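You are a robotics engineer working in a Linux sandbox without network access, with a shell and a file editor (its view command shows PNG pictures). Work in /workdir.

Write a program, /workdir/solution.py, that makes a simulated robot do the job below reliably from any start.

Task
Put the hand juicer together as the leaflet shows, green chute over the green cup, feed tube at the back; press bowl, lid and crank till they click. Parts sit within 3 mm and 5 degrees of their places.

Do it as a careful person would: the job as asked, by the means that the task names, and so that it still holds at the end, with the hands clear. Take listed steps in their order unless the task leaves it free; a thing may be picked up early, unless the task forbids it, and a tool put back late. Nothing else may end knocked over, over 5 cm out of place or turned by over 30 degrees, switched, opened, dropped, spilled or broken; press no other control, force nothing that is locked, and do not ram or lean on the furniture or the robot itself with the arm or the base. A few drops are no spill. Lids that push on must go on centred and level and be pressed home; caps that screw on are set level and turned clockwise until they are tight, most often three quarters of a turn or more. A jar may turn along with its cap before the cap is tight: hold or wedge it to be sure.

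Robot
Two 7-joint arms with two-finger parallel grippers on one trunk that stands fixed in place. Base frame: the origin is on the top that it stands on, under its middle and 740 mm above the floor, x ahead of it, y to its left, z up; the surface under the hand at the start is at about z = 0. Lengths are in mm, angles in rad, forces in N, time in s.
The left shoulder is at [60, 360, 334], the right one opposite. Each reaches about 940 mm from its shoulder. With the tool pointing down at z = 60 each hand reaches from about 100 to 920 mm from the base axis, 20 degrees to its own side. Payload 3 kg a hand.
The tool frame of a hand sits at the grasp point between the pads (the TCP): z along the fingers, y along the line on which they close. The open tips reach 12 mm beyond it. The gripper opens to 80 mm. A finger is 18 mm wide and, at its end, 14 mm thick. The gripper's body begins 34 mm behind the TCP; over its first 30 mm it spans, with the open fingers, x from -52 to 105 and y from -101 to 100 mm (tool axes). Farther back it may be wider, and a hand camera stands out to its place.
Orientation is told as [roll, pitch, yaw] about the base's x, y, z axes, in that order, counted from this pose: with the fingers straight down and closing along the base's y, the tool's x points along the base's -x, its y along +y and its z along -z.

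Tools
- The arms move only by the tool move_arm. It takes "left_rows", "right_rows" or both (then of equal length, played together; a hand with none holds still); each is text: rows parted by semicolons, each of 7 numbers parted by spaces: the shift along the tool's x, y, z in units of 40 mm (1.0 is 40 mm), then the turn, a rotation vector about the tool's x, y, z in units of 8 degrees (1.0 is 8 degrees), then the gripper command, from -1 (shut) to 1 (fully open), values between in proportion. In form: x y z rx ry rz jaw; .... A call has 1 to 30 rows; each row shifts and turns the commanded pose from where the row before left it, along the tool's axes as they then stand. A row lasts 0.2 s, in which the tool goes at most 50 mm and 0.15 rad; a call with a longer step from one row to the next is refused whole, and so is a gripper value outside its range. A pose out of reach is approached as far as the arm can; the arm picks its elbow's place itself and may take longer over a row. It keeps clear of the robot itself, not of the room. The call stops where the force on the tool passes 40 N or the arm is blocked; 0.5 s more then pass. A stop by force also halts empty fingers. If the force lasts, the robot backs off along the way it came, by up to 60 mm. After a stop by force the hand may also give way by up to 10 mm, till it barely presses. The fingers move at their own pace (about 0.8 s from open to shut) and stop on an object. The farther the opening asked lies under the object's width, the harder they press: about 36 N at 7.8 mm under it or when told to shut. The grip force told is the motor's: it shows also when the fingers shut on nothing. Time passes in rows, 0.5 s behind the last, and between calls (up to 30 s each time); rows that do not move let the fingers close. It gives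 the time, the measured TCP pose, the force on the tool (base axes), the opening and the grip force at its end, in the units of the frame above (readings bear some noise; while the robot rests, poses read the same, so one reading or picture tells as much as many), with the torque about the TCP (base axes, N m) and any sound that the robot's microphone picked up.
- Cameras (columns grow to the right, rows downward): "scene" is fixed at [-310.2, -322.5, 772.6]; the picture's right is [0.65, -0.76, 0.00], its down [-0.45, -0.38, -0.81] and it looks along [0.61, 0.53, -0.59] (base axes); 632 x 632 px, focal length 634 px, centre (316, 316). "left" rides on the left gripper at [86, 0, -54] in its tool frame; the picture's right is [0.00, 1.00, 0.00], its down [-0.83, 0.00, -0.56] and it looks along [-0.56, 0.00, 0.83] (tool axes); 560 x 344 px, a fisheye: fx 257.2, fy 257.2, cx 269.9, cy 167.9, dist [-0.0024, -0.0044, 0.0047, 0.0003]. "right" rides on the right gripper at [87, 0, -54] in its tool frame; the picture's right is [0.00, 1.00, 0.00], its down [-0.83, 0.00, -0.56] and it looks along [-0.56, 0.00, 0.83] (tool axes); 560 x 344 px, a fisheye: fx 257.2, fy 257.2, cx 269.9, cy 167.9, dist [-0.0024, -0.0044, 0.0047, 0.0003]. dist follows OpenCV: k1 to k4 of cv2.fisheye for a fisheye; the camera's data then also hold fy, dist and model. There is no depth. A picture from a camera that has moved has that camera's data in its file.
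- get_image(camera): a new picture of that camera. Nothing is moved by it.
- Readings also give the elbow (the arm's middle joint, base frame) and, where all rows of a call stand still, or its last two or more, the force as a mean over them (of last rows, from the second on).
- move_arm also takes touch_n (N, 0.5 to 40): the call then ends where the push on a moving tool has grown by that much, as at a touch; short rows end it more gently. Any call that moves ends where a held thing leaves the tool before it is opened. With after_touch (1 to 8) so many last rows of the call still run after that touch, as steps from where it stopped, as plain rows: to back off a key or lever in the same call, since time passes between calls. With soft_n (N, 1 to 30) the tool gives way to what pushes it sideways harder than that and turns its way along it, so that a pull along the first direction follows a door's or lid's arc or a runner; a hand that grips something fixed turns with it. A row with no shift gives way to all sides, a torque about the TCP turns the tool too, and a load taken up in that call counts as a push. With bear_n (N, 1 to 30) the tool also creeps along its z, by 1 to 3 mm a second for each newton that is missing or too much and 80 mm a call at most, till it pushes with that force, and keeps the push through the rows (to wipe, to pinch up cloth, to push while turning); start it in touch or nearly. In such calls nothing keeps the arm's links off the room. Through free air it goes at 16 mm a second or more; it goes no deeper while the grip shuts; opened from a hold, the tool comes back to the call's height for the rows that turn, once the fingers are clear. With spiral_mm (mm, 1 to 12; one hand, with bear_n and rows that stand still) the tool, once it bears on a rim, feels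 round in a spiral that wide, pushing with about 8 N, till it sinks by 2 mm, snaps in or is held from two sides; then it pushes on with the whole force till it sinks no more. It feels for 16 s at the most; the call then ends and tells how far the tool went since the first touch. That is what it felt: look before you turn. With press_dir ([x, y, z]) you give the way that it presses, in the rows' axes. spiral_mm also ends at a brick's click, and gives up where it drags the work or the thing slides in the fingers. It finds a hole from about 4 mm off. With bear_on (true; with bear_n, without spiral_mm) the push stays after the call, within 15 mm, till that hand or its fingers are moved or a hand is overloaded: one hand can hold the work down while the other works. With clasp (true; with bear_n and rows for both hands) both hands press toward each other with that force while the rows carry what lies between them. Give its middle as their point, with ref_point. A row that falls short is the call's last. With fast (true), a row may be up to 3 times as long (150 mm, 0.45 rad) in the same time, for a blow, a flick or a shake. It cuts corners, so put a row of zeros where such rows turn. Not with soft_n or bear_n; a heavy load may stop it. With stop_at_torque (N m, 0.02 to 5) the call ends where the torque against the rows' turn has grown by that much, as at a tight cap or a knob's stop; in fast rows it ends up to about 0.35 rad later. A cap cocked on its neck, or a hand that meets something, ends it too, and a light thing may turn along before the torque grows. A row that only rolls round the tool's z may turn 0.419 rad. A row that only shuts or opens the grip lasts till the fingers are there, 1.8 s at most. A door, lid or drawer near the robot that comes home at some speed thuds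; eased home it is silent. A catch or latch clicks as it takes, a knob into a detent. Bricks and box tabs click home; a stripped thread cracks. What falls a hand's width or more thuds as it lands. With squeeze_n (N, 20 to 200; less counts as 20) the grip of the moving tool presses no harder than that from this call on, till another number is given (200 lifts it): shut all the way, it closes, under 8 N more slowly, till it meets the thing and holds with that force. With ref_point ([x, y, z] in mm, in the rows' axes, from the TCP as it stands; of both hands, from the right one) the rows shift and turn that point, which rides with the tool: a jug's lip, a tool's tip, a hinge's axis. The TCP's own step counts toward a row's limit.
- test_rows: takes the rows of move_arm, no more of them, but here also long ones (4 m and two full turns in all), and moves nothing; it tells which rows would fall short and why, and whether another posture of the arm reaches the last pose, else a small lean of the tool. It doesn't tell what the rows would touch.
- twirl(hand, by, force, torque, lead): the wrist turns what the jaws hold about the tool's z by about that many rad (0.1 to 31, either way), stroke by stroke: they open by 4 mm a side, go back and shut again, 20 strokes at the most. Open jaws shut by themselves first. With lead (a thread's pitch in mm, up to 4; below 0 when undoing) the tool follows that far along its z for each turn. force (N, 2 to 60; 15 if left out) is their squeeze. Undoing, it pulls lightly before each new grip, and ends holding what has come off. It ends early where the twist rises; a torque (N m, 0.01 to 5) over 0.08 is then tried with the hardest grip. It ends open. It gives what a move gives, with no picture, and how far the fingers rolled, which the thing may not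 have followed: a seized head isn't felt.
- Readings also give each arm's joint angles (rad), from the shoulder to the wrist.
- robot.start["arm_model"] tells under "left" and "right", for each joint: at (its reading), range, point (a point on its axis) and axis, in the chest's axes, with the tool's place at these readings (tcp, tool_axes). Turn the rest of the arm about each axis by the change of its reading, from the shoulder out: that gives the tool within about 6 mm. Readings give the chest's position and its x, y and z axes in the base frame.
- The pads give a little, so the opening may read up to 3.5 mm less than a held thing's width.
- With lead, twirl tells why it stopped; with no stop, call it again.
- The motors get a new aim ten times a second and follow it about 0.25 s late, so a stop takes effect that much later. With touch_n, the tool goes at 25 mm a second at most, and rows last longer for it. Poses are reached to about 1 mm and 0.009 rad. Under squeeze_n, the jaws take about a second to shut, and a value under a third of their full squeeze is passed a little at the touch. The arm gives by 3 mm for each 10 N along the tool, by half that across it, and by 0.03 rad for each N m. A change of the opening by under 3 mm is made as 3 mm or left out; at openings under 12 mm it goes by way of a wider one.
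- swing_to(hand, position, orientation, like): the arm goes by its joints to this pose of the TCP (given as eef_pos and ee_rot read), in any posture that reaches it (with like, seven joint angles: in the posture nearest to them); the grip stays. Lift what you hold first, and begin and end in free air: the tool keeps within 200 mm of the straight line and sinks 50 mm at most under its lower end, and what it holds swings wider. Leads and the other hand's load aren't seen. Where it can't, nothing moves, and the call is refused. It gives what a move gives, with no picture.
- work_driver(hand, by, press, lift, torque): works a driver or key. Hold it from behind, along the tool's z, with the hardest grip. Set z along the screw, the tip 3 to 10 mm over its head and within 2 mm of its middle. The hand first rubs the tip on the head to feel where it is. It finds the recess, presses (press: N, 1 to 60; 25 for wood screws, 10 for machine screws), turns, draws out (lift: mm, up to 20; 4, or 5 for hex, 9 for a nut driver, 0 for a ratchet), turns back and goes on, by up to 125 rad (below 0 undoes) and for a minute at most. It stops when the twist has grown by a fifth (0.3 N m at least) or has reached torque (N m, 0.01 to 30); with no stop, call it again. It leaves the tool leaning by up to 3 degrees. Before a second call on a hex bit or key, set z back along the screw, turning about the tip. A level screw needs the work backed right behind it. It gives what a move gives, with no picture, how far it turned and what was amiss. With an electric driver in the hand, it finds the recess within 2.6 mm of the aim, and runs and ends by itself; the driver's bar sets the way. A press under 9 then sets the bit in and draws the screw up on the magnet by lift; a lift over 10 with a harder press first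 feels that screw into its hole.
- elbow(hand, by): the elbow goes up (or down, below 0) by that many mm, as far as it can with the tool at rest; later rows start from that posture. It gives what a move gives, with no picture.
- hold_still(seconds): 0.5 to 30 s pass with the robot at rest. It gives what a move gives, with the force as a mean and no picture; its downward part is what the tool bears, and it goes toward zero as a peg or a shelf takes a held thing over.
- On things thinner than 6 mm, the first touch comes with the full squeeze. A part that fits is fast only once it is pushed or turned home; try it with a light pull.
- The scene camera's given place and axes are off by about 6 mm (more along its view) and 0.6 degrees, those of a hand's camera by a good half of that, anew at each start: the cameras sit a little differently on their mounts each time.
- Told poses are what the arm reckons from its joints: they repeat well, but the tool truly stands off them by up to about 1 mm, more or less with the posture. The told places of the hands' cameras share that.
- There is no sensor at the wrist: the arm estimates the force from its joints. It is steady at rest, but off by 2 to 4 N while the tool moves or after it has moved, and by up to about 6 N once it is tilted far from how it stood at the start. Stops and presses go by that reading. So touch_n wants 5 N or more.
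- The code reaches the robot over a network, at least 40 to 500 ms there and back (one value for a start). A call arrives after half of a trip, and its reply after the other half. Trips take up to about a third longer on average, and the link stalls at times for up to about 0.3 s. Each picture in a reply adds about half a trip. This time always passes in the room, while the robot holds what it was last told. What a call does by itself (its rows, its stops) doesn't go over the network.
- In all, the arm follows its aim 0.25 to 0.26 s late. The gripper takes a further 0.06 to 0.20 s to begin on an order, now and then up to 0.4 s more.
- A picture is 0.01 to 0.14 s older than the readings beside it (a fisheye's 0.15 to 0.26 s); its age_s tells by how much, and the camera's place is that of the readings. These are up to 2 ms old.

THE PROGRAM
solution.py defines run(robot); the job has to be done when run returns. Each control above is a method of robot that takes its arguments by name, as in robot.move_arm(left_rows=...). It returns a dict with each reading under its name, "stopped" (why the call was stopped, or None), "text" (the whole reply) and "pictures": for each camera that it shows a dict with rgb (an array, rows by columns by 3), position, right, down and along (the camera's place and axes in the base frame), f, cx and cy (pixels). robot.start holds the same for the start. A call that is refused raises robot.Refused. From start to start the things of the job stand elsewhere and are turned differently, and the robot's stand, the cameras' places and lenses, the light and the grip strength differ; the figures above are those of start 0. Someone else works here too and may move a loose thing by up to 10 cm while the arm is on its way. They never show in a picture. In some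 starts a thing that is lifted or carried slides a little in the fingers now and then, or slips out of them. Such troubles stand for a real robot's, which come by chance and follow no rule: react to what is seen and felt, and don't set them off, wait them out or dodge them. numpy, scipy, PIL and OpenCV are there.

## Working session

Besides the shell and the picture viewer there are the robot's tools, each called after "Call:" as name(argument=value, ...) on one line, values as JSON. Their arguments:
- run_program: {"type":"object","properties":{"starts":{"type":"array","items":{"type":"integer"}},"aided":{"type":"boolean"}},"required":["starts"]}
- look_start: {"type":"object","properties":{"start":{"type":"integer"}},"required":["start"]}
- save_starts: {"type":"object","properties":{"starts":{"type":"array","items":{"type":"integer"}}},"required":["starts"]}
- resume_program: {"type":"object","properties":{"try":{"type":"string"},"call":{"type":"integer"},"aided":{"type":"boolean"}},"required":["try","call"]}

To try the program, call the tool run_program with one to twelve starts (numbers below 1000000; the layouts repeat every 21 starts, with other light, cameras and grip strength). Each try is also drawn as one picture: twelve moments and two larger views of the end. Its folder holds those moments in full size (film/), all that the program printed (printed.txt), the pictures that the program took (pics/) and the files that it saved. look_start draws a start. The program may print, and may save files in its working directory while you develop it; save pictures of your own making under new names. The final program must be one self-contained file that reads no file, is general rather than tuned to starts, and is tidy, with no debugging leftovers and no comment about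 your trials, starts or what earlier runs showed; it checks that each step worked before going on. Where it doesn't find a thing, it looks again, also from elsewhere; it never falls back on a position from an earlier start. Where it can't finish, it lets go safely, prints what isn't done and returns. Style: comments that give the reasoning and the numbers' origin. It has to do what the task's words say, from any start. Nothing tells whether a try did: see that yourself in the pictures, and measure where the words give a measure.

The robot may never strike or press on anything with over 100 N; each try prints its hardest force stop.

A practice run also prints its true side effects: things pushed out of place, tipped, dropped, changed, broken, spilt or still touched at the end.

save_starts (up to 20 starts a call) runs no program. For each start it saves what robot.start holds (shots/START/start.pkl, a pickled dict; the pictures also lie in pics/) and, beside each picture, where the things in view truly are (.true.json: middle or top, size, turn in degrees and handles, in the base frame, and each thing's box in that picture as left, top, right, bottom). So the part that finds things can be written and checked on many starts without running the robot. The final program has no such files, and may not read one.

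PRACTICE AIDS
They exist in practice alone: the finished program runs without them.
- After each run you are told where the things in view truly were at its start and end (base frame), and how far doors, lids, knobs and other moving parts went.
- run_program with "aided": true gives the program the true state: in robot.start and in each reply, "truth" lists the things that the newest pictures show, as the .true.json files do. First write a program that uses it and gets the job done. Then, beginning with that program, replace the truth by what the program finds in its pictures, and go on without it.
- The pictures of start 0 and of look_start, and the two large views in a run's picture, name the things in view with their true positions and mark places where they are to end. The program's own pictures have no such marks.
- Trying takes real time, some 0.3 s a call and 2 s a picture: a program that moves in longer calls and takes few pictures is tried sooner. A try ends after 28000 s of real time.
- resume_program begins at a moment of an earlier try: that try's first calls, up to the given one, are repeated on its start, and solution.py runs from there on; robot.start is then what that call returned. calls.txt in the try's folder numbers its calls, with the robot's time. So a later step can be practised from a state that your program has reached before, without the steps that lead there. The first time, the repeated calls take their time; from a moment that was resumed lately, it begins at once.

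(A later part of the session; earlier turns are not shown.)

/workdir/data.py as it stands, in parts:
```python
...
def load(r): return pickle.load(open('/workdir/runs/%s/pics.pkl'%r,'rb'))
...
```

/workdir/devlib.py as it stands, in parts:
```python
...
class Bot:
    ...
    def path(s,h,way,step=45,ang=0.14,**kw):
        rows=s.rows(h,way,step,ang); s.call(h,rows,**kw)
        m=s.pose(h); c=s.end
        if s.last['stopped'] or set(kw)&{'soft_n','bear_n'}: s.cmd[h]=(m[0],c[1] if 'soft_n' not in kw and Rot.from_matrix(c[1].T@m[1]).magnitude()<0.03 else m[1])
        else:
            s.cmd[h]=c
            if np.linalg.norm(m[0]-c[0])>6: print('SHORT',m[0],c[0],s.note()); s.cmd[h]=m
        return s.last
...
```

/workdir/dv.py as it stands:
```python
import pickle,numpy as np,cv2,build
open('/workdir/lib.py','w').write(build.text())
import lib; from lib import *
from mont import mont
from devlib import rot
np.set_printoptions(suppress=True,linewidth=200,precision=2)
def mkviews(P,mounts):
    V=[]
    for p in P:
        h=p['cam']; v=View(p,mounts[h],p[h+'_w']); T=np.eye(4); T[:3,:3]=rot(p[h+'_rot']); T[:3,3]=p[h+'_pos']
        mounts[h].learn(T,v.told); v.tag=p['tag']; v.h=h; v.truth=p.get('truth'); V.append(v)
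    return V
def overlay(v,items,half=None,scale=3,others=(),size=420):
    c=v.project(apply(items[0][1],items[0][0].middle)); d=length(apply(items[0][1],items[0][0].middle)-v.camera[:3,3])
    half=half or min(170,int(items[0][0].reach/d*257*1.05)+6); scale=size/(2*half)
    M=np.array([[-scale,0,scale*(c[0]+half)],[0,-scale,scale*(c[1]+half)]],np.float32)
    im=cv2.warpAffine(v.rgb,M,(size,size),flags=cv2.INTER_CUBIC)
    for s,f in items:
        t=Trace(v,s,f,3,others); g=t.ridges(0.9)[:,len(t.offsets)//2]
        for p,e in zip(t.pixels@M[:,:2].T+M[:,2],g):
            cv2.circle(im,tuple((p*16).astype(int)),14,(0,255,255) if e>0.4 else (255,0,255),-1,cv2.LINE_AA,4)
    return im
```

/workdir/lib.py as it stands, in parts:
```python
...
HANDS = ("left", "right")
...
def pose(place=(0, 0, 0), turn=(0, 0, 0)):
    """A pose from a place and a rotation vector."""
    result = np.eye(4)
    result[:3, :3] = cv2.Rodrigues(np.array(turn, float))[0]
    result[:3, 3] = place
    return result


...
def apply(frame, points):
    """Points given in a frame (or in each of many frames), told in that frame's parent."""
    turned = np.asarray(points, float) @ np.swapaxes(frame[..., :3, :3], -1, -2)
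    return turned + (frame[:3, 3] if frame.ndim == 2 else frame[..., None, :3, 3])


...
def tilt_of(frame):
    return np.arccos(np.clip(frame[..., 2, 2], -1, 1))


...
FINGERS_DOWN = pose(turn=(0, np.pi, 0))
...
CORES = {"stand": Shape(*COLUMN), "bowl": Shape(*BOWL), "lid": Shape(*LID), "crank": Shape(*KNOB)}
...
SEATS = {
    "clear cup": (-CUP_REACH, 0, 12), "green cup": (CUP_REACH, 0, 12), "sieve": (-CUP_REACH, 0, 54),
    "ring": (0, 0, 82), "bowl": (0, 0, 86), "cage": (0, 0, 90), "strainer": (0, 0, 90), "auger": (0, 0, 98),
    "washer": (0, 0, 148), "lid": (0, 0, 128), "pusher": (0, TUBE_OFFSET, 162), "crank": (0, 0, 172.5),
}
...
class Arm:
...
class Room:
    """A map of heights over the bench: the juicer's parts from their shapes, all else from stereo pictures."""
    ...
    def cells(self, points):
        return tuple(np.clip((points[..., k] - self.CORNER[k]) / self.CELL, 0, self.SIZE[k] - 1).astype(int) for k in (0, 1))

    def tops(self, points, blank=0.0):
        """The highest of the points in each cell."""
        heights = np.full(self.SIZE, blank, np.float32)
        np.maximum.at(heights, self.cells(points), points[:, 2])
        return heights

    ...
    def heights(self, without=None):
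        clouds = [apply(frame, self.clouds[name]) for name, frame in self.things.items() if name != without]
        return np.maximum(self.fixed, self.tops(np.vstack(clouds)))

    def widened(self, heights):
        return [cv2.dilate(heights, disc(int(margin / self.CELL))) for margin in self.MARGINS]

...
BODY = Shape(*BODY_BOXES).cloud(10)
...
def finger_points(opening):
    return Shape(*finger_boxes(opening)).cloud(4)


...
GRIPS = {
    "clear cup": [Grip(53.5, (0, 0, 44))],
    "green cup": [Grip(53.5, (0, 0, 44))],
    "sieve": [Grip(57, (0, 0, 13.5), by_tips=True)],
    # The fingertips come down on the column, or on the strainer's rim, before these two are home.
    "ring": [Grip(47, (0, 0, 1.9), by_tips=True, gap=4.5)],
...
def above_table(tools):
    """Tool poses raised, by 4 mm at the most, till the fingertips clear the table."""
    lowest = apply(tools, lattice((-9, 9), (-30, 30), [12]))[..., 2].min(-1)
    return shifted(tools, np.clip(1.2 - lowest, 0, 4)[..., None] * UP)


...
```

```bash
cd /workdir; cat src/e_find.py src/f_arm.py
```

```text
# ---------------------------------------------------------------------------------------------
# Finding things

def average(views, shape, frames, judge):
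    """For many poses of a shape: the mean of judge's verdicts over the views that show it, the near
    ones counting most. Where no view shows it well, the mean fades to nothing."""
    middles = apply(frames, [shape.middle])[:, 0]
    totals, weights = np.zeros(len(frames)), np.full(len(frames), 0.15)
    for view in views:
        eye = view.camera[:3, 3]
        nearness = np.minimum(400 / length(middles - eye), 1) ** 3
        shown = np.flatnonzero((nearness > 0.25) & view.frames(view.project(middles), 10))
        shown = shown[~view.behind_hand(middles[shown], 2)]
        for batch in np.array_split(shown, len(shown) // 2000 + 1):
            if len(batch):
                turns, places = np.float32(frames[batch, :3, :3]), np.float32(frames[batch, None, :3, 3])
                eyes = np.float32((eye - places) @ turns)[:, 0]
                totals[batch] += nearness[batch] * judge(view, shape, turns.transpose(0, 2, 1), places, eyes)
        weights[shown] += nearness[shown]
    return totals / weights


def by_colour(view, shape, turns, places, eyes):
    """The share of the shape's near side that has its colour in the picture."""
    points, normals = np.float32(shape.skin[shape.swatches]), np.float32(shape.normals[shape.swatches])
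    middle, width = np.float32([TONES[colour] for colour in shape.colours[shape.swatches]]).transpose(1, 0, 2)
    tones = sample(view.tones, view.project(points @ turns + places))
    facing = np.maximum(unit(eyes) @ normals.T, 0) + 0.01
    return (facing * np.exp(-0.25 * length((tones - middle) / width) ** 2)).sum(1) / facing.sum(1)


def by_edges(view, shape, turns, places, eyes):
    """How well the picture's edges run along the shape's outline."""
    points, tangents, weights = shape.sketch(eyes)
    points = points @ turns + places
    pixels = view.project(points)
    x, y = np.moveaxis(view.project(points + tangents @ turns) - pixels, 2, 0)
    grain = sample(view.grain, pixels)
    along = (grain[..., 0] * (x * x - y * y) + grain[..., 1] * 2 * x * y) / (x * x + y * y + 1e-6)
    return (weights * along).sum(1) / weights.sum(1)


def likeness(views, shape, frames):
    return average(views, shape, frames, by_edges) * average(views, shape, frames, by_colour)


def distinct(frames, scores, point, count, apart):
    """The best poses among many, such that a given point of theirs lies well apart."""
    places = apply(frames, [point])[:, 0]
    order, chosen = np.argsort(-scores), []
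    while len(order) and len(chosen) < count:
        chosen.append(order[0])
        order = order[length(places[order] - places[order[0]]) > apart]
    return frames[chosen]


def about(point, turns):
    """Many turns (rotation vectors) about a point."""
    frames = np.tile(np.eye(4), (len(turns), 1, 1))
    frames[:, :3, :3] = Rotation.from_rotvec(turns).as_matrix()
    frames[:, :3, 3] = point - frames[:, :3, :3] @ point
    return frames


def rests(name):
    """The ways in which a thing may rest at the origin, but for turns about its own (or its core's) axis."""
    if name == "crank":
        # Upright on its peg, or lying with its knob on the table or on the draining board.
        knob = pose(-CORES[name].middle)
        lying = [yawed(yaw, height * UP) @ pose(turn=(np.pi / 2, 0, 0)) @ knob
                 for yaw in spread(0, 2 * np.pi, 0.53)[1:] for height in (11, 23)]
        return np.array([shifted(knob, 58 * UP), *lying])
    # The ring and the washer lie on pads of the draining board, which are 18 mm high.
    return np.array([pose(height * UP) for height in ((18, 0) if name in ("ring", "washer") else (0,))])


def candidates(views, name, places):
    """The likeliest poses of a thing that rests at one of the places."""
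    shape, core, ways = SHAPES[name], CORES.get(name, SHAPES[name]), rests(name)
    # The colour is cheap to judge and little changed by a turn, so it thins out the places first.
    by_height = {round(apply(way, core.middle)[2]): way for way in ways}.values()
    colours = np.max([average(views, core, shifted(np.tile(way, (len(places), 1, 1)), places), by_colour)
                      for way in by_height], 0)
    places = places[np.argsort(-colours)[:min((colours > 0.3).sum(), 40000 // len(ways))]]
    frames = shifted(np.tile(ways, (len(places), 1, 1, 1)), places[:, None]).reshape(-1, 4, 4)
    seeds = distinct(frames, likeness(views, core, frames), core.middle, 6, 15) if len(frames) else []
    if core is shape:
        return seeds
    spins = about(core.middle, spread(0, 2 * np.pi, 0.07)[1:, None] * UP)
    doubts = [2, 2, 3, 0.12, 0.12, 0.12] if name == "crank" else [1.5, 1.5, 0, 0, 0, 0.04]
    random, found = np.random.default_rng(0), []
    for seed in seeds:
        frames = shifted((ways[:, None] @ spins).reshape(-1, 4, 4), apply(seed, core.middle) * (1, 1, 0))
        for scale in (1, 1, 0.6, 0.3, 0):
            frames = frames[apply(frames, shape.points[::8])[..., 2].min(1) > -6]
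            scores = likeness(views, shape, frames)
            frames = frames[np.argsort(-scores)[:40]]
            if scale:
                steps = random.normal(size=(600, 6)) * doubts * scale
                more = shifted(random.choice(frames, 600) @ about(core.middle, steps[:, 3:]), steps[:, :3])
                frames = np.vstack([frames, more])
        found.append(frames[0])
    return found


def showing(views, shape, frame, count):
    """The nearest views among those that show a thing."""
    middle = apply(frame, [shape.middle])
    views = [view for view in views if view.shows(middle)[0]]
    return sorted(views, key=lambda view: length(view.camera[:3, 3] - middle[0]))[:count]


def sighting(views, name, frame, doubt=2.0, others=()):
    """A resting thing fitted near a pose (doubt: how near, in mm), with merit telling how surely it is that."""
    shape = SHAPES[name]
    # Only the crank rests askew. A round thing's turn can't be told.
    tilt = 0.06 if name == "crank" else 0.004
    turn = 0.05 if name in CORES else 1e-4
    rise = 2.5 if name in ("ring", "washer", "crank") else 0.7
    axes = pose(apply(frame, shape.middle))
    fit = Fit(views, shape, frame, [doubt, doubt, rise, tilt, tilt, turn], axes, others)
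    fit.merit = fit.score * average(views, shape, fit.frame[None], by_colour)[0]
    return fit


# ---------------------------------------------------------------------------------------------
# Arms

# move_arm's units, and steps a little under its limits of 50 mm and 0.15 rad a row.
ROW_MM, ROW_RAD = 40.0, np.radians(8)
STEP_MM, STEP_RAD = 45.0, 0.14
FULLY_OPEN = 80.0


class Kinematics:
    """An arm's joints, to tell comfortable tool poses from strained ones for many poses at once."""

    # Elbow up, forearm sloping down, fingers straight down.
    PLAIN = np.array([0, 0.2, 0, 2.2, 0, 1.15, 0])

    def __init__(self, model, chest):
        self.at, self.axes = np.array(model["at"]), unit(np.array(model["axis"]))
        self.points = apply(chest, model["point"])
        self.low, self.high = np.array(model["range"]).T
        self.tool = chest @ pose(model["tcp"], Rotation.from_matrix(np.transpose(model["tool_axes"])).as_rotvec())
        self.shoulder = self.points[0]

    def chain(self, angles):
        """For each set of joint angles: the tool's pose, and a point and the direction of each axis."""
        frames = np.tile(np.eye(4), (len(angles), 1, 1))
        points, axes = [], []
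        for point, axis, turns in zip(self.points, self.axes, (angles - self.at).T):
            points.append(frames[:, :3, :3] @ point + frames[:, :3, 3])
            axes.append(frames[:, :3, :3] @ axis)
            steps = np.tile(np.eye(4), (len(angles), 1, 1))
            steps[:, :3, :3] = Rotation.from_rotvec(turns[:, None] * axis).as_matrix()
            steps[:, :3, 3] = point - steps[:, :3, :3] @ point
            frames = frames @ steps
        return frames @ self.tool, np.stack(points, 1), np.stack(axes, 1)

    def bearing(self, tools):
        return np.arctan2(tools[..., 1, 3] - self.shoulder[1], tools[..., 0, 3] - self.shoulder[0])

    def solve(self, tools):
        """Joint angles for the poses, with the elbow as upright as may be, and how strained each
        posture is (infinite where there is none)."""
        angles = np.tile(self.PLAIN, (len(tools), 1))
        up_first, up_last = np.sign(self.chain(angles[:1])[2][0, [0, 6], 2])
        angles[:, 0] = up_first * self.bearing(tools)
        roll = up_last * (np.arctan2(-tools[:, 0, 1], tools[:, 1, 1]) - self.bearing(tools))
        middle = (self.low[6] + self.high[6]) / 2
        angles[:, 6] = middle + wrap(roll - middle)
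        for _ in range(20):
            now, points, axes = self.chain(angles)
            # 300 mm weigh as much as a rad.
            jacobian = np.concatenate([np.cross(axes, now[:, None, :3, 3] - points) / 300, axes], 2)
            error = np.hstack([(tools - now)[:, :3, 3] / 300, rotvec(tools @ inverse(now))])
            beyond = angles - np.clip(angles, self.low + 0.1, self.high - 0.1)
            springs = 0.3 * (beyond != 0) + 2e-4 * (np.arange(7) == 2)
            slack = np.where(beyond != 0, beyond, angles)
            normal = jacobian @ jacobian.transpose(0, 2, 1) + (springs + 2e-3)[..., None] * np.eye(7)
            step = np.linalg.solve(normal, jacobian @ error[..., None] - (springs * slack)[..., None])[..., 0]
            angles += step / np.maximum(1, np.abs(step).max(1, keepdims=True) / 0.4)
        margins = np.hstack([angles - self.low, self.high - angles])
        strain = 4 * np.exp(-margins / 0.12).sum(1) + angles[:, 2] ** 2 + 0.15 * angles[:, 4] ** 2
        return angles, np.where((length(error) < 0.004) & (margins.min(1) > 0.07), strain, np.inf)

    def swing(self, start, goal):
        """Poses between two others as the joints would pass them: round the arm's own foot, and the
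        way round that the wrist can take."""
        first, last = self.solve(np.array([start, goal]))[0]
        count = int(np.abs(last - first).max() / 0.045) + 2
        return np.array([start, *self.chain(np.linspace(first, last, count))[0][1:-1], goal])


def rows_between(start, way, step_mm, step_rad):
    """The shifts and turns, in the tool's axes, that lead from a pose straight through the given ones."""
    rows = []
    for goal in way:
        shift, turn = goal[:3, 3] - start[:3, 3], rotvec(inverse(start) @ goal)
        count = int(max(1, np.ceil(length(shift) / step_mm), np.ceil(length(turn) / step_rad)))
        for done in range(count):
            axes = (start @ pose(turn=turn * done / count))[:3, :3]
            rows.append([*(shift @ axes / count / ROW_MM), *(turn / count / ROW_RAD)])
        start = goal
    return rows


class Arm:
    def __init__(self, robot, side, readings):
        """readings is the dict of the latest readings, which both arms keep up to date."""
        self.robot, self.side, self.readings = robot, side, readings
        chest = pose(readings["chest position"], Rotation.from_matrix(np.transpose(readings["chest axes"])).as_rotvec())
        self.kinematics = Kinematics(readings["arm_model"][side], chest)
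        self.mount = Mount()
        # Rows count from the commanded pose, which the robot doesn't tell: it is kept track of here.
        self.aim = self.tool
        self.opening = FULLY_OPEN
        self.sounds = []

    def read(self, name):
        return np.array(self.readings[f"{self.side}_{name}"])

    @property
    def tool(self):
        return pose(self.read("eef_pos"), Rotation.from_euler("xyz", self.read("ee_rot")).as_rotvec()) @ FINGERS_DOWN

    @property
    def width(self):
        return float(self.read("width"))

    def text(self, rows):
        jaw = self.opening / FULLY_OPEN * 2 - 1
        return {f"{self.side}_rows": ";".join(" ".join(f"{value:.5f}" for value in [*row, jaw]) for row in rows)}

    def note(self, reply):
        self.readings.update(reply)
        if "heard" in reply:
            self.sounds.append(reply["heard"])
        return reply

    def play(self, rows, **options):
        """Runs rows in as many calls as it takes. Returns whether all of them ran to their end."""
        for first in range(0, len(rows), 30):
            reply = self.note(self.robot.move_arm(**self.text(rows[first:first + 30]), **options))
            if reply["stopped"] or any("out of reach" in key for key in reply):
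                # The robot then takes the place where it is for the commanded one.
                self.aim = self.tool
                return False
        return True

    def move(self, *way, step=STEP_MM, **options):
        """Goes straight from pose to pose. Returns whether it got to the last one."""
        if not self.play(rows_between(self.aim, way, step, STEP_RAD), **options):
            return False
        gap = inverse(way[-1]) @ self.tool
        self.aim = way[-1] if length(gap[:3, 3]) < 2.5 and length(rotvec(gap)) < 0.015 else self.tool
        return length(gap[:3, 3]) < 6

    def bear(self, force, **options):
        """Pushes straight down with that force for a second."""
        self.play([[0] * 6] * 5, bear_n=force, press_dir=list(-UP @ self.aim[:3, :3]), **options)
        self.aim = self.tool

    def grip(self, opening, **options):
        self.opening = opening
        self.play([[0] * 6], **options)

    def reaches(self, way):
        """Asks the robot whether it can follow the poses; it also knows about its mast and other arm."""
        try:
            reply = self.robot.test_rows(**self.text(rows_between(self.aim, way, np.inf, np.inf)))
        except self.robot.Refused:
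            return False
        return not any("fall short" in key for key in reply)

    def look(self):
        # A picture is up to 0.26 s old, so the arm has to have been at rest for that long.
        self.play([[0] * 6])
        view = View(self.robot.get_image(camera=self.side)["pictures"][self.side], self.mount, self.width)
        self.mount.learn(self.tool, view.told)
        return view

    def station(self, bearing, radius, height, pitch=0.0):
        """A tool pose told from the arm's foot, with the hand's camera looking outward."""
        return tool_at(self.kinematics.shoulder * (1, 1, 0) + radius * heading(bearing) + height * UP, bearing, pitch)
```

```bash
cd /workdir; cat src/g_room.py src/h_plan.py; cat tmp/sol_survey.py tmp/pl1.py tmp/f2.py data.py tmp/rm.py par.sh build.py
```

```text
# ---------------------------------------------------------------------------------------------
# The room

# The wall behind the leaflets is too bare to be matched in pictures; it stands this far ahead.
BACK_WALL = 745.0
# The leaflets are the tallest things on the bench, and the auger is the tallest loose part.
TALLEST, TALLEST_PART = 270.0, 95.0


def depth_points(first, second):
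    """Points on everything that two views, one beside the other, both show within 560 mm."""
    eye, across = first.camera[:3, 3], second.camera[:3, 3] - first.camera[:3, 3]
    along = unit(np.cross(across, first.camera[:3, 1]))
    axes = np.array([unit(across), np.cross(along, unit(across)), along])
    focal, columns, rows = 240, np.arange(-470, 370), np.arange(-190, 190)
    rays = np.dstack([*np.meshgrid(columns / focal, rows / focal), np.ones((len(rows), len(columns)))]) @ axes
    pixels = [view.project(view.camera[:3, 3] + rays) for view in (first, second)]
    matcher = cv2.StereoSGBM_create(0, 112, 5, 600, 3600, 1, 31, 12, 150, 1, cv2.STEREO_SGBM_MODE_HH)
    shifts = matcher.compute(*(np.uint8(sample(view.smooth, at)) for view, at in zip((first, second), pixels))) / 16
    points = eye + rays * (focal * length(across) / np.maximum(shifts, 1))[..., None]
    sound = (length(points - eye) < 560) & first.frames(pixels[0], 6)
    for view in (first, second):
        sound[sound] = ~view.behind_hand(points[sound], 5)
    return points[ndimage.binary_erosion(sound, iterations=2)]


def disc(radius):
    return cv2.getStructuringElement(cv2.MORPH_ELLIPSE, (2 * radius + 1, 2 * radius + 1))


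class Room:
    """A map of heights over the bench: the juicer's parts from their shapes, all else from stereo pictures."""

    CELL, CORNER, SIZE = 2.0, np.array([-200, -620]), (520, 820)
    # mm by which the map is widened. The first is for the fingers, the second for the rest of the arm;
    # coming within the others only counts against a pose.
    MARGINS = (2, 4, 10, 20)

    def __init__(self, feet):
        self.feet = feet
        self.things = {}
        self.clouds = {name: shape.cloud(2.5) for name, shape in SHAPES.items()}
        self.places = lattice(*(self.CORNER[k] + self.CELL * (np.arange(self.SIZE[k]) + 0.5) for k in (0, 1)), [0])
        self.places = self.places.reshape(*self.SIZE, 3)
        self.fixed = np.zeros(self.SIZE, np.float32)
        self.table = np.zeros(self.SIZE, bool)

    def cells(self, points):
        return tuple(np.clip((points[..., k] - self.CORNER[k]) / self.CELL, 0, self.SIZE[k] - 1).astype(int) for k in (0, 1))

    def tops(self, points, blank=0.0):
        """The highest of the points in each cell."""
        heights = np.full(self.SIZE, blank, np.float32)
        np.maximum.at(heights, self.cells(points), points[:, 2])
        return heights

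    def footprint(self, name, margin):
        return cv2.dilate(self.tops(apply(self.things[name], self.clouds[name]) + UP), disc(int(margin / self.CELL))) > 0

    def learn(self, pairs):
        """Maps all but the juicer's parts and the arms from pairs of views."""
        clouds = [depth_points(*pair) for pair in pairs]
        maps = np.sort([cv2.dilate(self.tops(cloud[cloud[:, 2] < 330], -1000), disc(2)) for cloud in clouds], 0)
        # A false match makes a speck in mid air, which no second pair bears out.
        heights = np.where(maps[-2] > -1000, maps[-2], maps[-1])
        unseen = heights == -1000
        self.table = ~unseen & (np.abs(heights) < 9)
        for name in self.things:
            heights[self.footprint(name, 16)] = 0
        for foot in self.feet:
            heights[length(self.places - foot) < 140] = 0
        # What is hidden is taken to be like its surroundings, and behind a leaflet as tall as its top.
        heights = heights[tuple(ndimage.distance_transform_edt(heights == -1000, return_indices=True)[1])]
        heights[unseen & (heights > 120)] = TALLEST
        # Matching errs by up to 20 mm on bare wood, and blunts thin tops by about 10 mm.
        self.fixed = np.where(heights > 24, heights + 10, 0).astype(np.float32)

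    def bump(self, points):
        """Notes something unmapped that the fingers have touched at these points."""
        self.fixed = np.maximum(self.fixed, self.tops(points))

    def heights(self, without=None):
        clouds = [apply(frame, self.clouds[name]) for name, frame in self.things.items() if name != without]
        return np.maximum(self.fixed, self.tops(np.vstack(clouds)))

    def widened(self, heights):
        return [cv2.dilate(heights, disc(int(margin / self.CELL))) for margin in self.MARGINS]

    def crowding(self, maps, fingers, body):
        """For many sets of points on the fingers and on the rest of the arm: how cramped they are,
        and infinity where they can't come straight down to their place."""
        points = np.concatenate([fingers, body], 1)
        cells, heights = self.cells(points), points[..., 2]
        is_body = np.arange(points.shape[1]) >= fingers.shape[1]
        below = [widened[cells] for widened in maps]
        # The robot keeps the hand this far from its arms' feet, waists and shoulders, and from its mast.
        girth = np.interp(heights, (130, 150, 220, 260), (98, 72, 72, 100))
        gaps = np.min([length(points[..., :2] - foot[:2]) - girth for foot in self.feet]
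                      + [length(points[..., :2]) - 35, BACK_WALL - points[..., 0]], 0)
        blocked = (heights < np.where(is_body, below[1] + 3, below[0])) | (gaps < 0)
        cost = 0
        for margin, tops in zip(self.MARGINS[1:], below[1:]):
            close = (tops > 0) & (heights < tops + margin / 2) | (gaps < margin) | is_body & (heights < margin)
            cost = cost + np.sqrt(close.sum(1)) * 0.5 / margin
        return np.where(blocked.any(1), np.inf, cost)


# ---------------------------------------------------------------------------------------------
# Grasps

BODY = Shape(*BODY_BOXES).cloud(10)
# The flange and the wrist joints as balls: places along the tool's axis, and the radius round the wrist.
BALL = unit(lattice(*[(-1, 0, 1)] * 3))
FLANGE = np.vstack([52 * BALL - depth * UP for depth in (150, 200, 240)])
WRIST_RADIUS = 70
# The fingers clear a part by half of this on each side as they come and go.
PLAY = 16.0
# The hand looks at a part from these heights above its grasp.
HIGH_LOOK, LOW_LOOK = 90.0, 40.0


@cache
def finger_points(opening):
    return Shape(*finger_boxes(opening)).cloud(4)


class Grip:
    """A way to hold a part: across width, at a point of its frame that may lie wall mm beside the given one.

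    With by_tips the pads reach only some 4 mm below that point, since something is in their way. yaws and
    pitches turn the tool within the part's frame, and gap is how far above its seat the part may be let go."""

    def __init__(self, width, point, wall=0.0, by_tips=False, gap=1.5, yaws=spread(0, 2 * np.pi, 0.262)[1:],
                 pitches=(0, 0.3, -0.3, 0.55, -0.55, 0.8, -0.8, 1.05, -1.05)):
        self.width, self.gap = width, gap
        self.opening = min(width + PLAY, FULLY_OPEN)
        families = [(pitch, side) for pitch in pitches for side in {wall, -wall}]
        # The spot on the pads that meets the part: their middle, or near their lowest corner.
        self.spots = np.array([(-6 * np.clip(pitch / 0.45, -1, 1), 0, 8.3) if by_tips else (0, 0, 3) for pitch, _ in families])
        self.tools = np.array([[yawed(yaw, point) @ tool_at((0, side, 0), 0, pitch) @ pose(-spot) for yaw in yaws]
                               for (pitch, side), spot in zip(families, self.spots)])


GRIPS = {
    "clear cup": [Grip(53.5, (0, 0, 44))],
    "green cup": [Grip(53.5, (0, 0, 44))],
    "sieve": [Grip(57, (0, 0, 13.5), by_tips=True)],
    # The fingertips come down on the column, or on the strainer's rim, before these two are home.
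    "ring": [Grip(47, (0, 0, 1.9), by_tips=True, gap=4.5)],
    "washer": [Grip(27.5, (0, 0, 2.2), by_tips=True, gap=8)],
    # These two are too wide for the jaws and are pinched by their walls. Unpressed, the bowl rests 1.3 mm high.
    "bowl": [Grip(3.3, (0, 0, 38), wall=40.5, gap=3)],
    "cage": [Grip(3.3, (0, 0, 48), wall=36, by_tips=True)],
    "strainer": [Grip(57.5, (0, 0, 58), by_tips=True)],
    "auger": [Grip(8, (0, 0, 85))],
    "lid": [Grip(37, (0, TUBE_OFFSET, 46), gap=3)],
    "pusher": [Grip(36, (0, 0, 24.5), by_tips=True)],
    # By its hub if it stands, else by its knob: the hand's pitch about the crank's arm then sets it upright.
    "crank": [Grip(14.6, (0, 0, 23), gap=4, yaws=(0, np.pi)),
              Grip(22, (KNOB_REACH, 0, 49), gap=4, yaws=(np.pi / 2, -np.pi / 2), pitches=spread(-1.35, 1.35, 0.15))],
}


def above_table(tools):
    """Tool poses raised, by 4 mm at the most, till the fingertips clear the table."""
    lowest = apply(tools, lattice((-9, 9), (-30, 30), [12]))[..., 2].min(-1)
    return shifted(tools, np.clip(1.2 - lowest, 0, 4)[..., None] * UP)


def effort(room, maps, arm, tools, opening, rise):
    """How awkward it is for an arm to come down to each of many poses from so high above them."""
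    flat = tools.reshape(-1, 4, 4)
    lean = tilt_of(flat @ FINGERS_DOWN)
    costs = np.where(lean < 1.4, lean * (0.6 + lean), np.inf)
    usable = np.flatnonzero(np.isfinite(costs))
    for height in (rise, 0):
        if not len(usable):
            return costs.reshape(tools.shape[:-2])
        angles, strain = arm.kinematics.solve(shifted(flat[usable], height * UP))
        costs[usable] += strain / 2
        usable, angles = usable[np.isfinite(strain)], angles[np.isfinite(strain)]
        wrists = arm.kinematics.chain(angles)[1][:, None, 5] + WRIST_RADIUS * BALL
    body = np.concatenate([apply(flat[usable], np.vstack([BODY, FLANGE])), wrists], 1)
    costs[usable] += room.crowding(maps, apply(flat[usable], finger_points(opening)), body)
    return costs.reshape(tools.shape[:-2])


class Option:
    """The costs of all grasps of one kind by one arm, where the part rests and where it is to go."""

    def __init__(self, room, maps, arm, name, grip, start, goal):
        self.arm, self.name, self.grip, self.start, self.goal = arm, name, grip, start, goal
        self.tools = [above_table(start @ grip.tools), shifted(above_table(goal @ grip.tools), grip.gap * UP)]
        self.costs = [effort(room, end_maps, arm, tools, grip.opening, HIGH_LOOK) for end_maps, tools in zip(maps, self.tools)]

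    def best(self):
        """The least cost, and the grasp's index at either end. A round part may be turned on its way."""
        taking, leaving = self.costs
        totals = taking[:, :, None] + leaving[:, None]
        if self.name in CORES:
            totals = np.where(np.eye(totals.shape[1], dtype=bool), totals, np.inf)
        family, first, second = np.unravel_index(totals.argmin(), totals.shape)
        return totals.min(), [(family, first), (family, second)]


def options(room, arms, name, start, goal):
    others = room.heights(without=name)
    maps = [room.widened(np.maximum(others, room.tops(apply(start, room.clouds[name])))), room.widened(others)]
    return [Option(room, maps, arm, name, grip, start, goal) for arm in arms for grip in GRIPS[name]]


import sys; sys.path.insert(0,'/workdir')
from lib import *
import pickle,time
STATIONS={"right":[(0.35,430,0.55),(0.7,620,0.45),(1.15,620,0.6),(0.95,400,0.7)],
          "left":[(0.85,400,0.7),(0.15,450,0.5),(-0.45,450,0.6),(-1.0,400,0.7)]}
def station(arm,b,r,z,p): return tool_at(arm.kinematics.shoulder*(1,1,0)+r*heading(b)+z*UP,b,p)
def go(arm,goal,level):
    way=np.array(arm.kinematics.swing(*[shifted(T,(level-T[2,3])*UP) for T in (arm.aim,goal)])); way[:,2,3]=level
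    ok=arm.move(*way,goal)
    if not ok: print('short',arm.side,np.round(goal[:3,3]),np.round(arm.tool[:3,3]),arm.readings['stopped'])
def park(arm): go(arm,station(arm,1.9 if arm.side=='left' else -0.1,450 if arm.side=='left' else 400,460,0),460)
def run(robot):
    R=dict(robot.start); arms={h:Arm(robot,h,R) for h in HANDS}
    pics=[]; truth={t['name']:t for t in robot.start.get('truth',[])}
    def snap(arm,tag):
        r=robot.get_image(camera=arm.side); p=dict(r['pictures'][arm.side]); p['cam']=arm.side; p['tag']=tag
        for k in HANDS: p[k+'_pos']=R[k+'_eef_pos']; p[k+'_rot']=R[k+'_ee_rot']; p[k+'_w']=R[k+'_width']
        for t in r.get('truth') or []: truth[t['name']]=t
        pics.append(p)
    for a in arms.values():
        T=a.aim.copy(); T[0,3]=min(T[0,3],500); T[2,3]=380; a.move(T)
    park(arms['right'])
    for h in HANDS:
        a=arms[h]
        for i,(b,r,p) in enumerate(STATIONS[h]):
            T=station(a,b,r,320,p)
            go(a,T@pose((0,-20,0)),max(320,a.aim[2,3])); snap(a,'a%d'%i)
            a.move(T@pose((0,20,0))); snap(a,'b%d'%i)
        if h=='left': park(a)
    pics[0]['truth']=list(truth.values())
    pickle.dump(pics,open('pics.pkl','wb'))
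    print('t',R['clock'])
import sys; sys.path.insert(0,'/workdir')
from data import *
import time
places=lattice(np.arange(-20,660,4.),np.arange(-330,770,4.),[0])
st=pickle.load(open('shots/0/start.pkl','rb')); arms=[Arm(None,h,st) for h in HANDS]
for r in [x for x in surveys() if x.split('start')[1] in sys.argv[1].split(',')]:
    V,T=survey(r); room=Room([a.kinematics.shoulder*(1,1,0) for a in arms])
    room.things={n:T[n] for n in SHAPES}
    s=SHAPES['crank']; C=candidates(V[::2],'crank',places[length(places[:,:2]-T['crank_raw']['centre'][:2])<70]); F=[sighting(showing(V,s,c,6),'crank',c) for c in C]
    room.things['crank']=max(F,key=lambda f:f.merit).frame
    t=time.time(); room.learn(zip(V[::2],V[1::2])); line=[]; t1=time.time()
    pickle.dump((room.things,room.fixed,room.table),open('tmp/room_%s.pkl'%r.split('start')[1],'wb'))
    for n in SEATS:
        goal=T['stand']@pose(SEATS[n]); O=options(room,arms,n,room.things[n],goal); o=min(O,key=lambda o:o.best()[0]); c,ix=o.best()
        if np.isfinite(c): line.append('%s %s %.1f(%.1f) t%.1f/%.1f'%(n[:6],o.arm.side[0].upper(),c,o.costs[0][ix[0]],*[tilt_of(tl[i]@FINGERS_DOWN) for tl,i in zip(o.tools,ix)]))
        else: line.append('%s NONE %s'%(n,[(np.isfinite(o.costs[0]).sum().item(),np.isfinite(o.costs[1]).sum().item()) for o in O]))
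        room.things[n]=goal
    print(r[9:],'%.0f+%.0fs'%(t1-t,time.time()-t1),' | '.join(line),flush=True)
import sys; sys.path.insert(0,'/workdir')
from data import *
import time
places=lattice(np.arange(-20,660,4.),np.arange(-330,770,4.),[0])
names=sys.argv[2].split(',') if len(sys.argv)>2 else list(SHAPES)
res={}
for r in [x for x in surveys() if x.split('start')[1] in sys.argv[1].split(',')]:
    V,T=survey(r); V1=V[::2]; t=time.time(); line=[]
    for n in names:
        s=SHAPES[n]; C=candidates(V1,n,places)
        F=[sighting(showing(V,s,c,6),n,c) for c in C if showing(V,s,c,6)]
        tr=apply(T[n],s.middle) if n!='crank' else T['crank_raw']['centre']
        d=np.array([length(apply(f.frame,s.middle)-tr) for f in F]); m=np.array([f.merit for f in F]); 
        k=np.argmax(np.where(d<8,m,-1)); b=np.argmax(np.where(d>=8,m,-1))
        line.append('%s %.0f %.2f/%.2f%s%s'%(n[:7],d[k],m[k],m[b] if d[b]>=8 else 0,' y%.0f'%np.degrees(wrap(yaw_of(F[k].frame)-yaw_of(T[n]))) if n in CORES and n!='crank' else '',' !!(%d,%d)'%tuple(F[b].frame[:2,3]) if m[b]>0.85*m[k] and d[b]>=8 or d[k]>=8 else ''))
    print(r[9:],'%.0fs'%(time.time()-t),' | '.join(line),flush=True)
from dv import *
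def load(r): return pickle.load(open('/workdir/runs/%s/pics.pkl'%r,'rb'))
def calib(M,V,h,fx):
    m=M[h]; m.fix=pose(fx[:3],fx[3:])
    Q=[v for v in V if v.h==h and v.width>79] or [v for v in V if v.h==h and 71<v.width<73]
    mg=View({**Q[0].picture,'rgb':np.max([v.rgb for v in Q],0)},m,0); mg.hand=[]
    half=np.mean([v.width for v in Q])/2
    pads=Wire(*[[(x,s*(half+y),z) for x,y,z in PAD_CORNERS] for s in(-1,1)])
    f=Fit([mg],pads,np.eye(4),[3,3,4,1e-4,1e-4,1e-4],m.told@m.fix,carried=True)
    m.fix=inverse(m.told)@inverse(f.frame)@m.told@m.fix
def set11():
    M={h:Mount() for h in HANDS}; V=mkviews(load('008_start11')+load('009_start11')+load('010_start11'),M)
    calib(M,V,'right',[1.6,-6.3,-2.8,-0.002,-0.0002,0.0072]); calib(M,V,'left',[3.5,-1.9,-3.9,0.0013,0.0061,-0.0012]); return V
def set5():
    M={h:Mount() for h in HANDS}; V=mkviews(load('007_start5'),M); V6=mkviews(load('006_start5'),M)
    calib(M,V+V6,'right',[3.4,3.8,-3.7,-0.002,0.0062,-0.0026]); M['left'].calibrate([v for v in V+V6 if v.h=='left' and 23<v.width<25][:2]); return V,V6
def tags(V,*t): return [v for v in V if v.tag in t]
def an(V,n): return tags(V,n+' above',n+' near')
import glob,os
NAMES={'juicer stand':'stand','clear juice cup':'clear cup','green pulp cup':'green cup','pip sieve':'sieve','orange sealing ring':'ring','juicing bowl':'bowl','green wiper cage':'cage','steel strainer':'strainer','brown auger':'auger','white thrust washer':'washer','juicer lid':'lid','green pusher':'pusher','crank':'crank'}
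def surveys(): return sorted([os.path.basename(os.path.dirname(p)) for p in glob.glob('/workdir/runs/01[23]_*/pics.pkl')],key=lambda r:int(r.split('start')[1]))
def survey(r):
    M={h:Mount() for h in HANDS}; V=mkviews(load(r),M)
    for h in HANDS:
        if not M[h].calibrate([v for v in V if v.h==h]): print('NO CALIB',r,h)
    T={}
    for t in V[0].truth:
        if t['name'] in NAMES:
            n=NAMES[t['name']]; s=SHAPES[n]; f=yawed(np.radians(t['yaw']),t['centre'])
            T[n]=shifted(f,-f[:3,:3]@(s.middle if n in('bowl','crank') else s.middle*(0,0,1)))
            T[n+'_raw']=t
    return V,T
import sys; sys.path.insert(0,'/workdir'); sys.path.insert(0,'/workdir/tmp')
from data import *
from st1 import col
def draw(things,fixed,table=None):
    c=col(fixed,0,200); c[fixed==0]=(90,90,90)
    if table is not None: c[table&(fixed==0)]=(120,110,90)
    for n,f in things.items():
        for q in apply(f,SHAPES[n].sharp[0]): cv2.circle(c,(int((q[1]+620)/2),int((q[0]+200)/2)),0,(255,255,255))
    return c[60:480,100:700][::-1,::-1]
if __name__=='__main__':
    L=sys.argv[1].split(',')
    mont([draw(*pickle.load(open('tmp/room_%s.pkl'%k,'rb'))) for k in L],2,'tmp/o.png',1,labels=L)
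#!/bin/bash
# par.sh script listA listB [more args]
export OMP_NUM_THREADS=1 OPENBLAS_NUM_THREADS=1
cd /workdir; python3 build.py
python3 $1 $2 "${@:4}" > tmp/a.txt 2>&1 & sleep 1.5; python3 $1 $3 "${@:4}" > tmp/b.txt 2>&1; wait; cat tmp/a.txt tmp/b.txt
import glob,sys
def text(): return ''.join(open(f).read() for f in sorted(glob.glob('/workdir/src/*.py'))).rstrip()+'\n'
if __name__=='__main__':
    t=text(); open('/workdir/lib.py','w').write(t)
    if len(sys.argv)>1 and sys.argv[1]=='final': open('/workdir/solution.py','w').write(t)
```

View /workdir/start0/pics/000_scene.png

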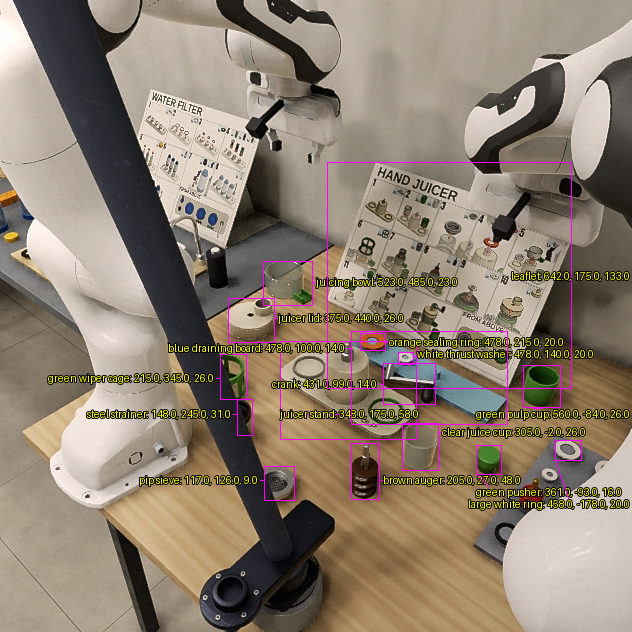

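```bash
cd /workdir; cat > tmp/pl2.py <<'E'
import sys; sys.path.insert(0,'/workdir')
from data import *
st=pickle.load(open('shots/0/start.pkl','rb')); arms=[Arm(None,h,st) for h in HANDS]
for k in sys.argv[1].split(','):
    room=Room([a.kinematics.shoulder*(1,1,0) for a in arms])
    room.things,room.fixed,room.table=pickle.load(open('tmp/room_%s.pkl'%k,'rb'))
    start=room.things['crank']; goal=room.things['stand']@pose(SEATS['crank'])
    for n in list(SEATS)[:-1]: room.things[n]=room.things['stand']@pose(SEATS[n])
    print(k,'crank x',start[:3,0].round(2),'z',start[:3,2].round(2),'knob',apply(start,CORES['crank'].middle).round(0),'hub',start[:3,3].round(0))
    g=GRIPS['crank'][1]; tools=above_table(start@g.tools)
    others=room.heights(without='crank'); own=room.tops(apply(start,room.clouds['crank']))
    flat=tools.reshape(-1,4,4); lean=tilt_of(flat@FINGERS_DOWN)
    for i in np.argsort(lean)[:12:3]:
        fp=apply(flat[i],finger_points(g.opening)); out=[]
        for nm,h in(('fixed',room.fixed),('own',own)):
            w=room.widened(h); out.append('%s f%d b%d'%(nm,(fp[:,2]<w[0][room.cells(fp)]).sum(),(apply(flat[i],BODY)[:,2]<w[1][room.cells(apply(flat[i],BODY))]+3).sum()))
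        print('   lean %.2f low %.1f'%(lean[i],fp[:,2].min()),out)
E
python3 build.py; python3 tmp/pl2.py 0,1,2,3,9,10,13,14
```

```text
0 crank x [ 0.33 -0.94  0.12] z [-0.87 -0.35 -0.36] knob [425.  61.  15.] hub [440. 148.  23.]
   lean 0.60 low 1.0 ['fixed f0 b0', 'own f0 b0']
   lean 0.74 low 0.9 ['fixed f0 b57', 'own f4 b57']
   lean 1.02 low 1.0 ['fixed f0 b15', 'own f0 b15']
   lean 1.16 low 0.9 ['fixed f0 b193', 'own f0 b192']
1 crank x [ 1.   -0.04  0.07] z [-0.04 -1.   -0.08] knob [218. -15.  10.] hub [143.  34.   8.]
   lean 0.31 low 0.2 ['fixed f0 b0', 'own f0 b0']
   lean 0.45 low -0.5 ['fixed f5 b0', 'own f5 b0']
   lean 0.73 low -1.2 ['fixed f10 b0', 'own f10 b0']
   lean 0.87 low -1.3 ['fixed f14 b127', 'own f14 b121']
2 crank x [-0.01  0.99 -0.17] z [ 0.99 -0.01 -0.11] knob [251. 116.  12.] hub [206.  41.  30.]
   lean 0.37 low -0.9 ['fixed f5 b0', 'own f5 b0']
   lean 0.50 low -1.5 ['fixed f10 b0', 'own f10 b0']
   lean 0.77 low -2.1 ['fixed f12 b0', 'own f12 b0']
   lean 0.91 low -2.1 ['fixed f12 b122', 'own f12 b122']
3 crank x [-0.58 -0.81  0.02] z [-0.8   0.58  0.13] knob [  68. -108.   16.] hub [150. -72.   9.]
   lean 0.09 low 6.2 ['fixed f0 b11', 'own f0 b0']
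   lean 0.23 low 5.1 ['fixed f0 b46', 'own f0 b0']
   lean 0.52 low 3.7 ['fixed f0 b144', 'own f0 b0']
   lean 0.66 low 3.3 ['fixed f0 b365', 'own f0 b35']
9 crank x [ 1.   -0.05  0.06] z [0.05 1.   0.01] knob [503.  24.  22.] hub [424. -18.  18.]
   lean 0.22 low 9.9 ['fixed f4 b185', 'own f0 b0']
   lean 0.36 low 9.0 ['fixed f3 b200', 'own f0 b0']
   lean 0.64 low 8.0 ['fixed f7 b237', 'own f0 b0']
   lean 0.78 low 7.8 ['fixed f15 b336', 'own f0 b60']
10 crank x [ 0.05 -1.   -0.06] z [-0.04 -0.06  1.  ] knob [466. 104.  52.] hub [464. 183.  11.]
   lean 0.07 low 43.9 ['fixed f4 b0', 'own f0 b0']
   lean 0.13 low 43.1 ['fixed f4 b0', 'own f0 b0']
   lean 0.26 low 42.1 ['fixed f5 b0', 'own f0 b0']
   lean 0.32 low 41.9 ['fixed f6 b0', 'own f0 b0']
13 crank x [-0.11  0.99 -0.03] z [ 0.99  0.11 -0.05] knob [536.  35.  13.] hub [499. -46.  18.]
   lean 0.28 low 1.1 ['fixed f122 b515', 'own f0 b0']
   lean 0.42 low 1.1 ['fixed f254 b749', 'own f0 b0']
   lean 0.70 low 1.1 ['fixed f374 b857', 'own f0 b0']
   lean 0.84 low 1.1 ['fixed f525 b1162', 'own f0 b106']
14 crank x [-0.85  0.53  0.04] z [ 0.51  0.83 -0.24] knob [ 434. -164.   10.] hub [ 475. -243.   18.]
   lean 0.47 low -0.3 ['fixed f6 b0', 'own f6 b0']
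   lean 0.61 low -0.8 ['fixed f14 b41', 'own f14 b34']
   lean 0.89 low -0.9 ['fixed f9 b46', 'own f9 b2']
   lean 1.03 low -0.6 ['fixed f14 b230', 'own f14 b168']
```

```bash
cd /workdir; python3 tmp/rm.py 3,9,13,14
```

```text
(no output)
```

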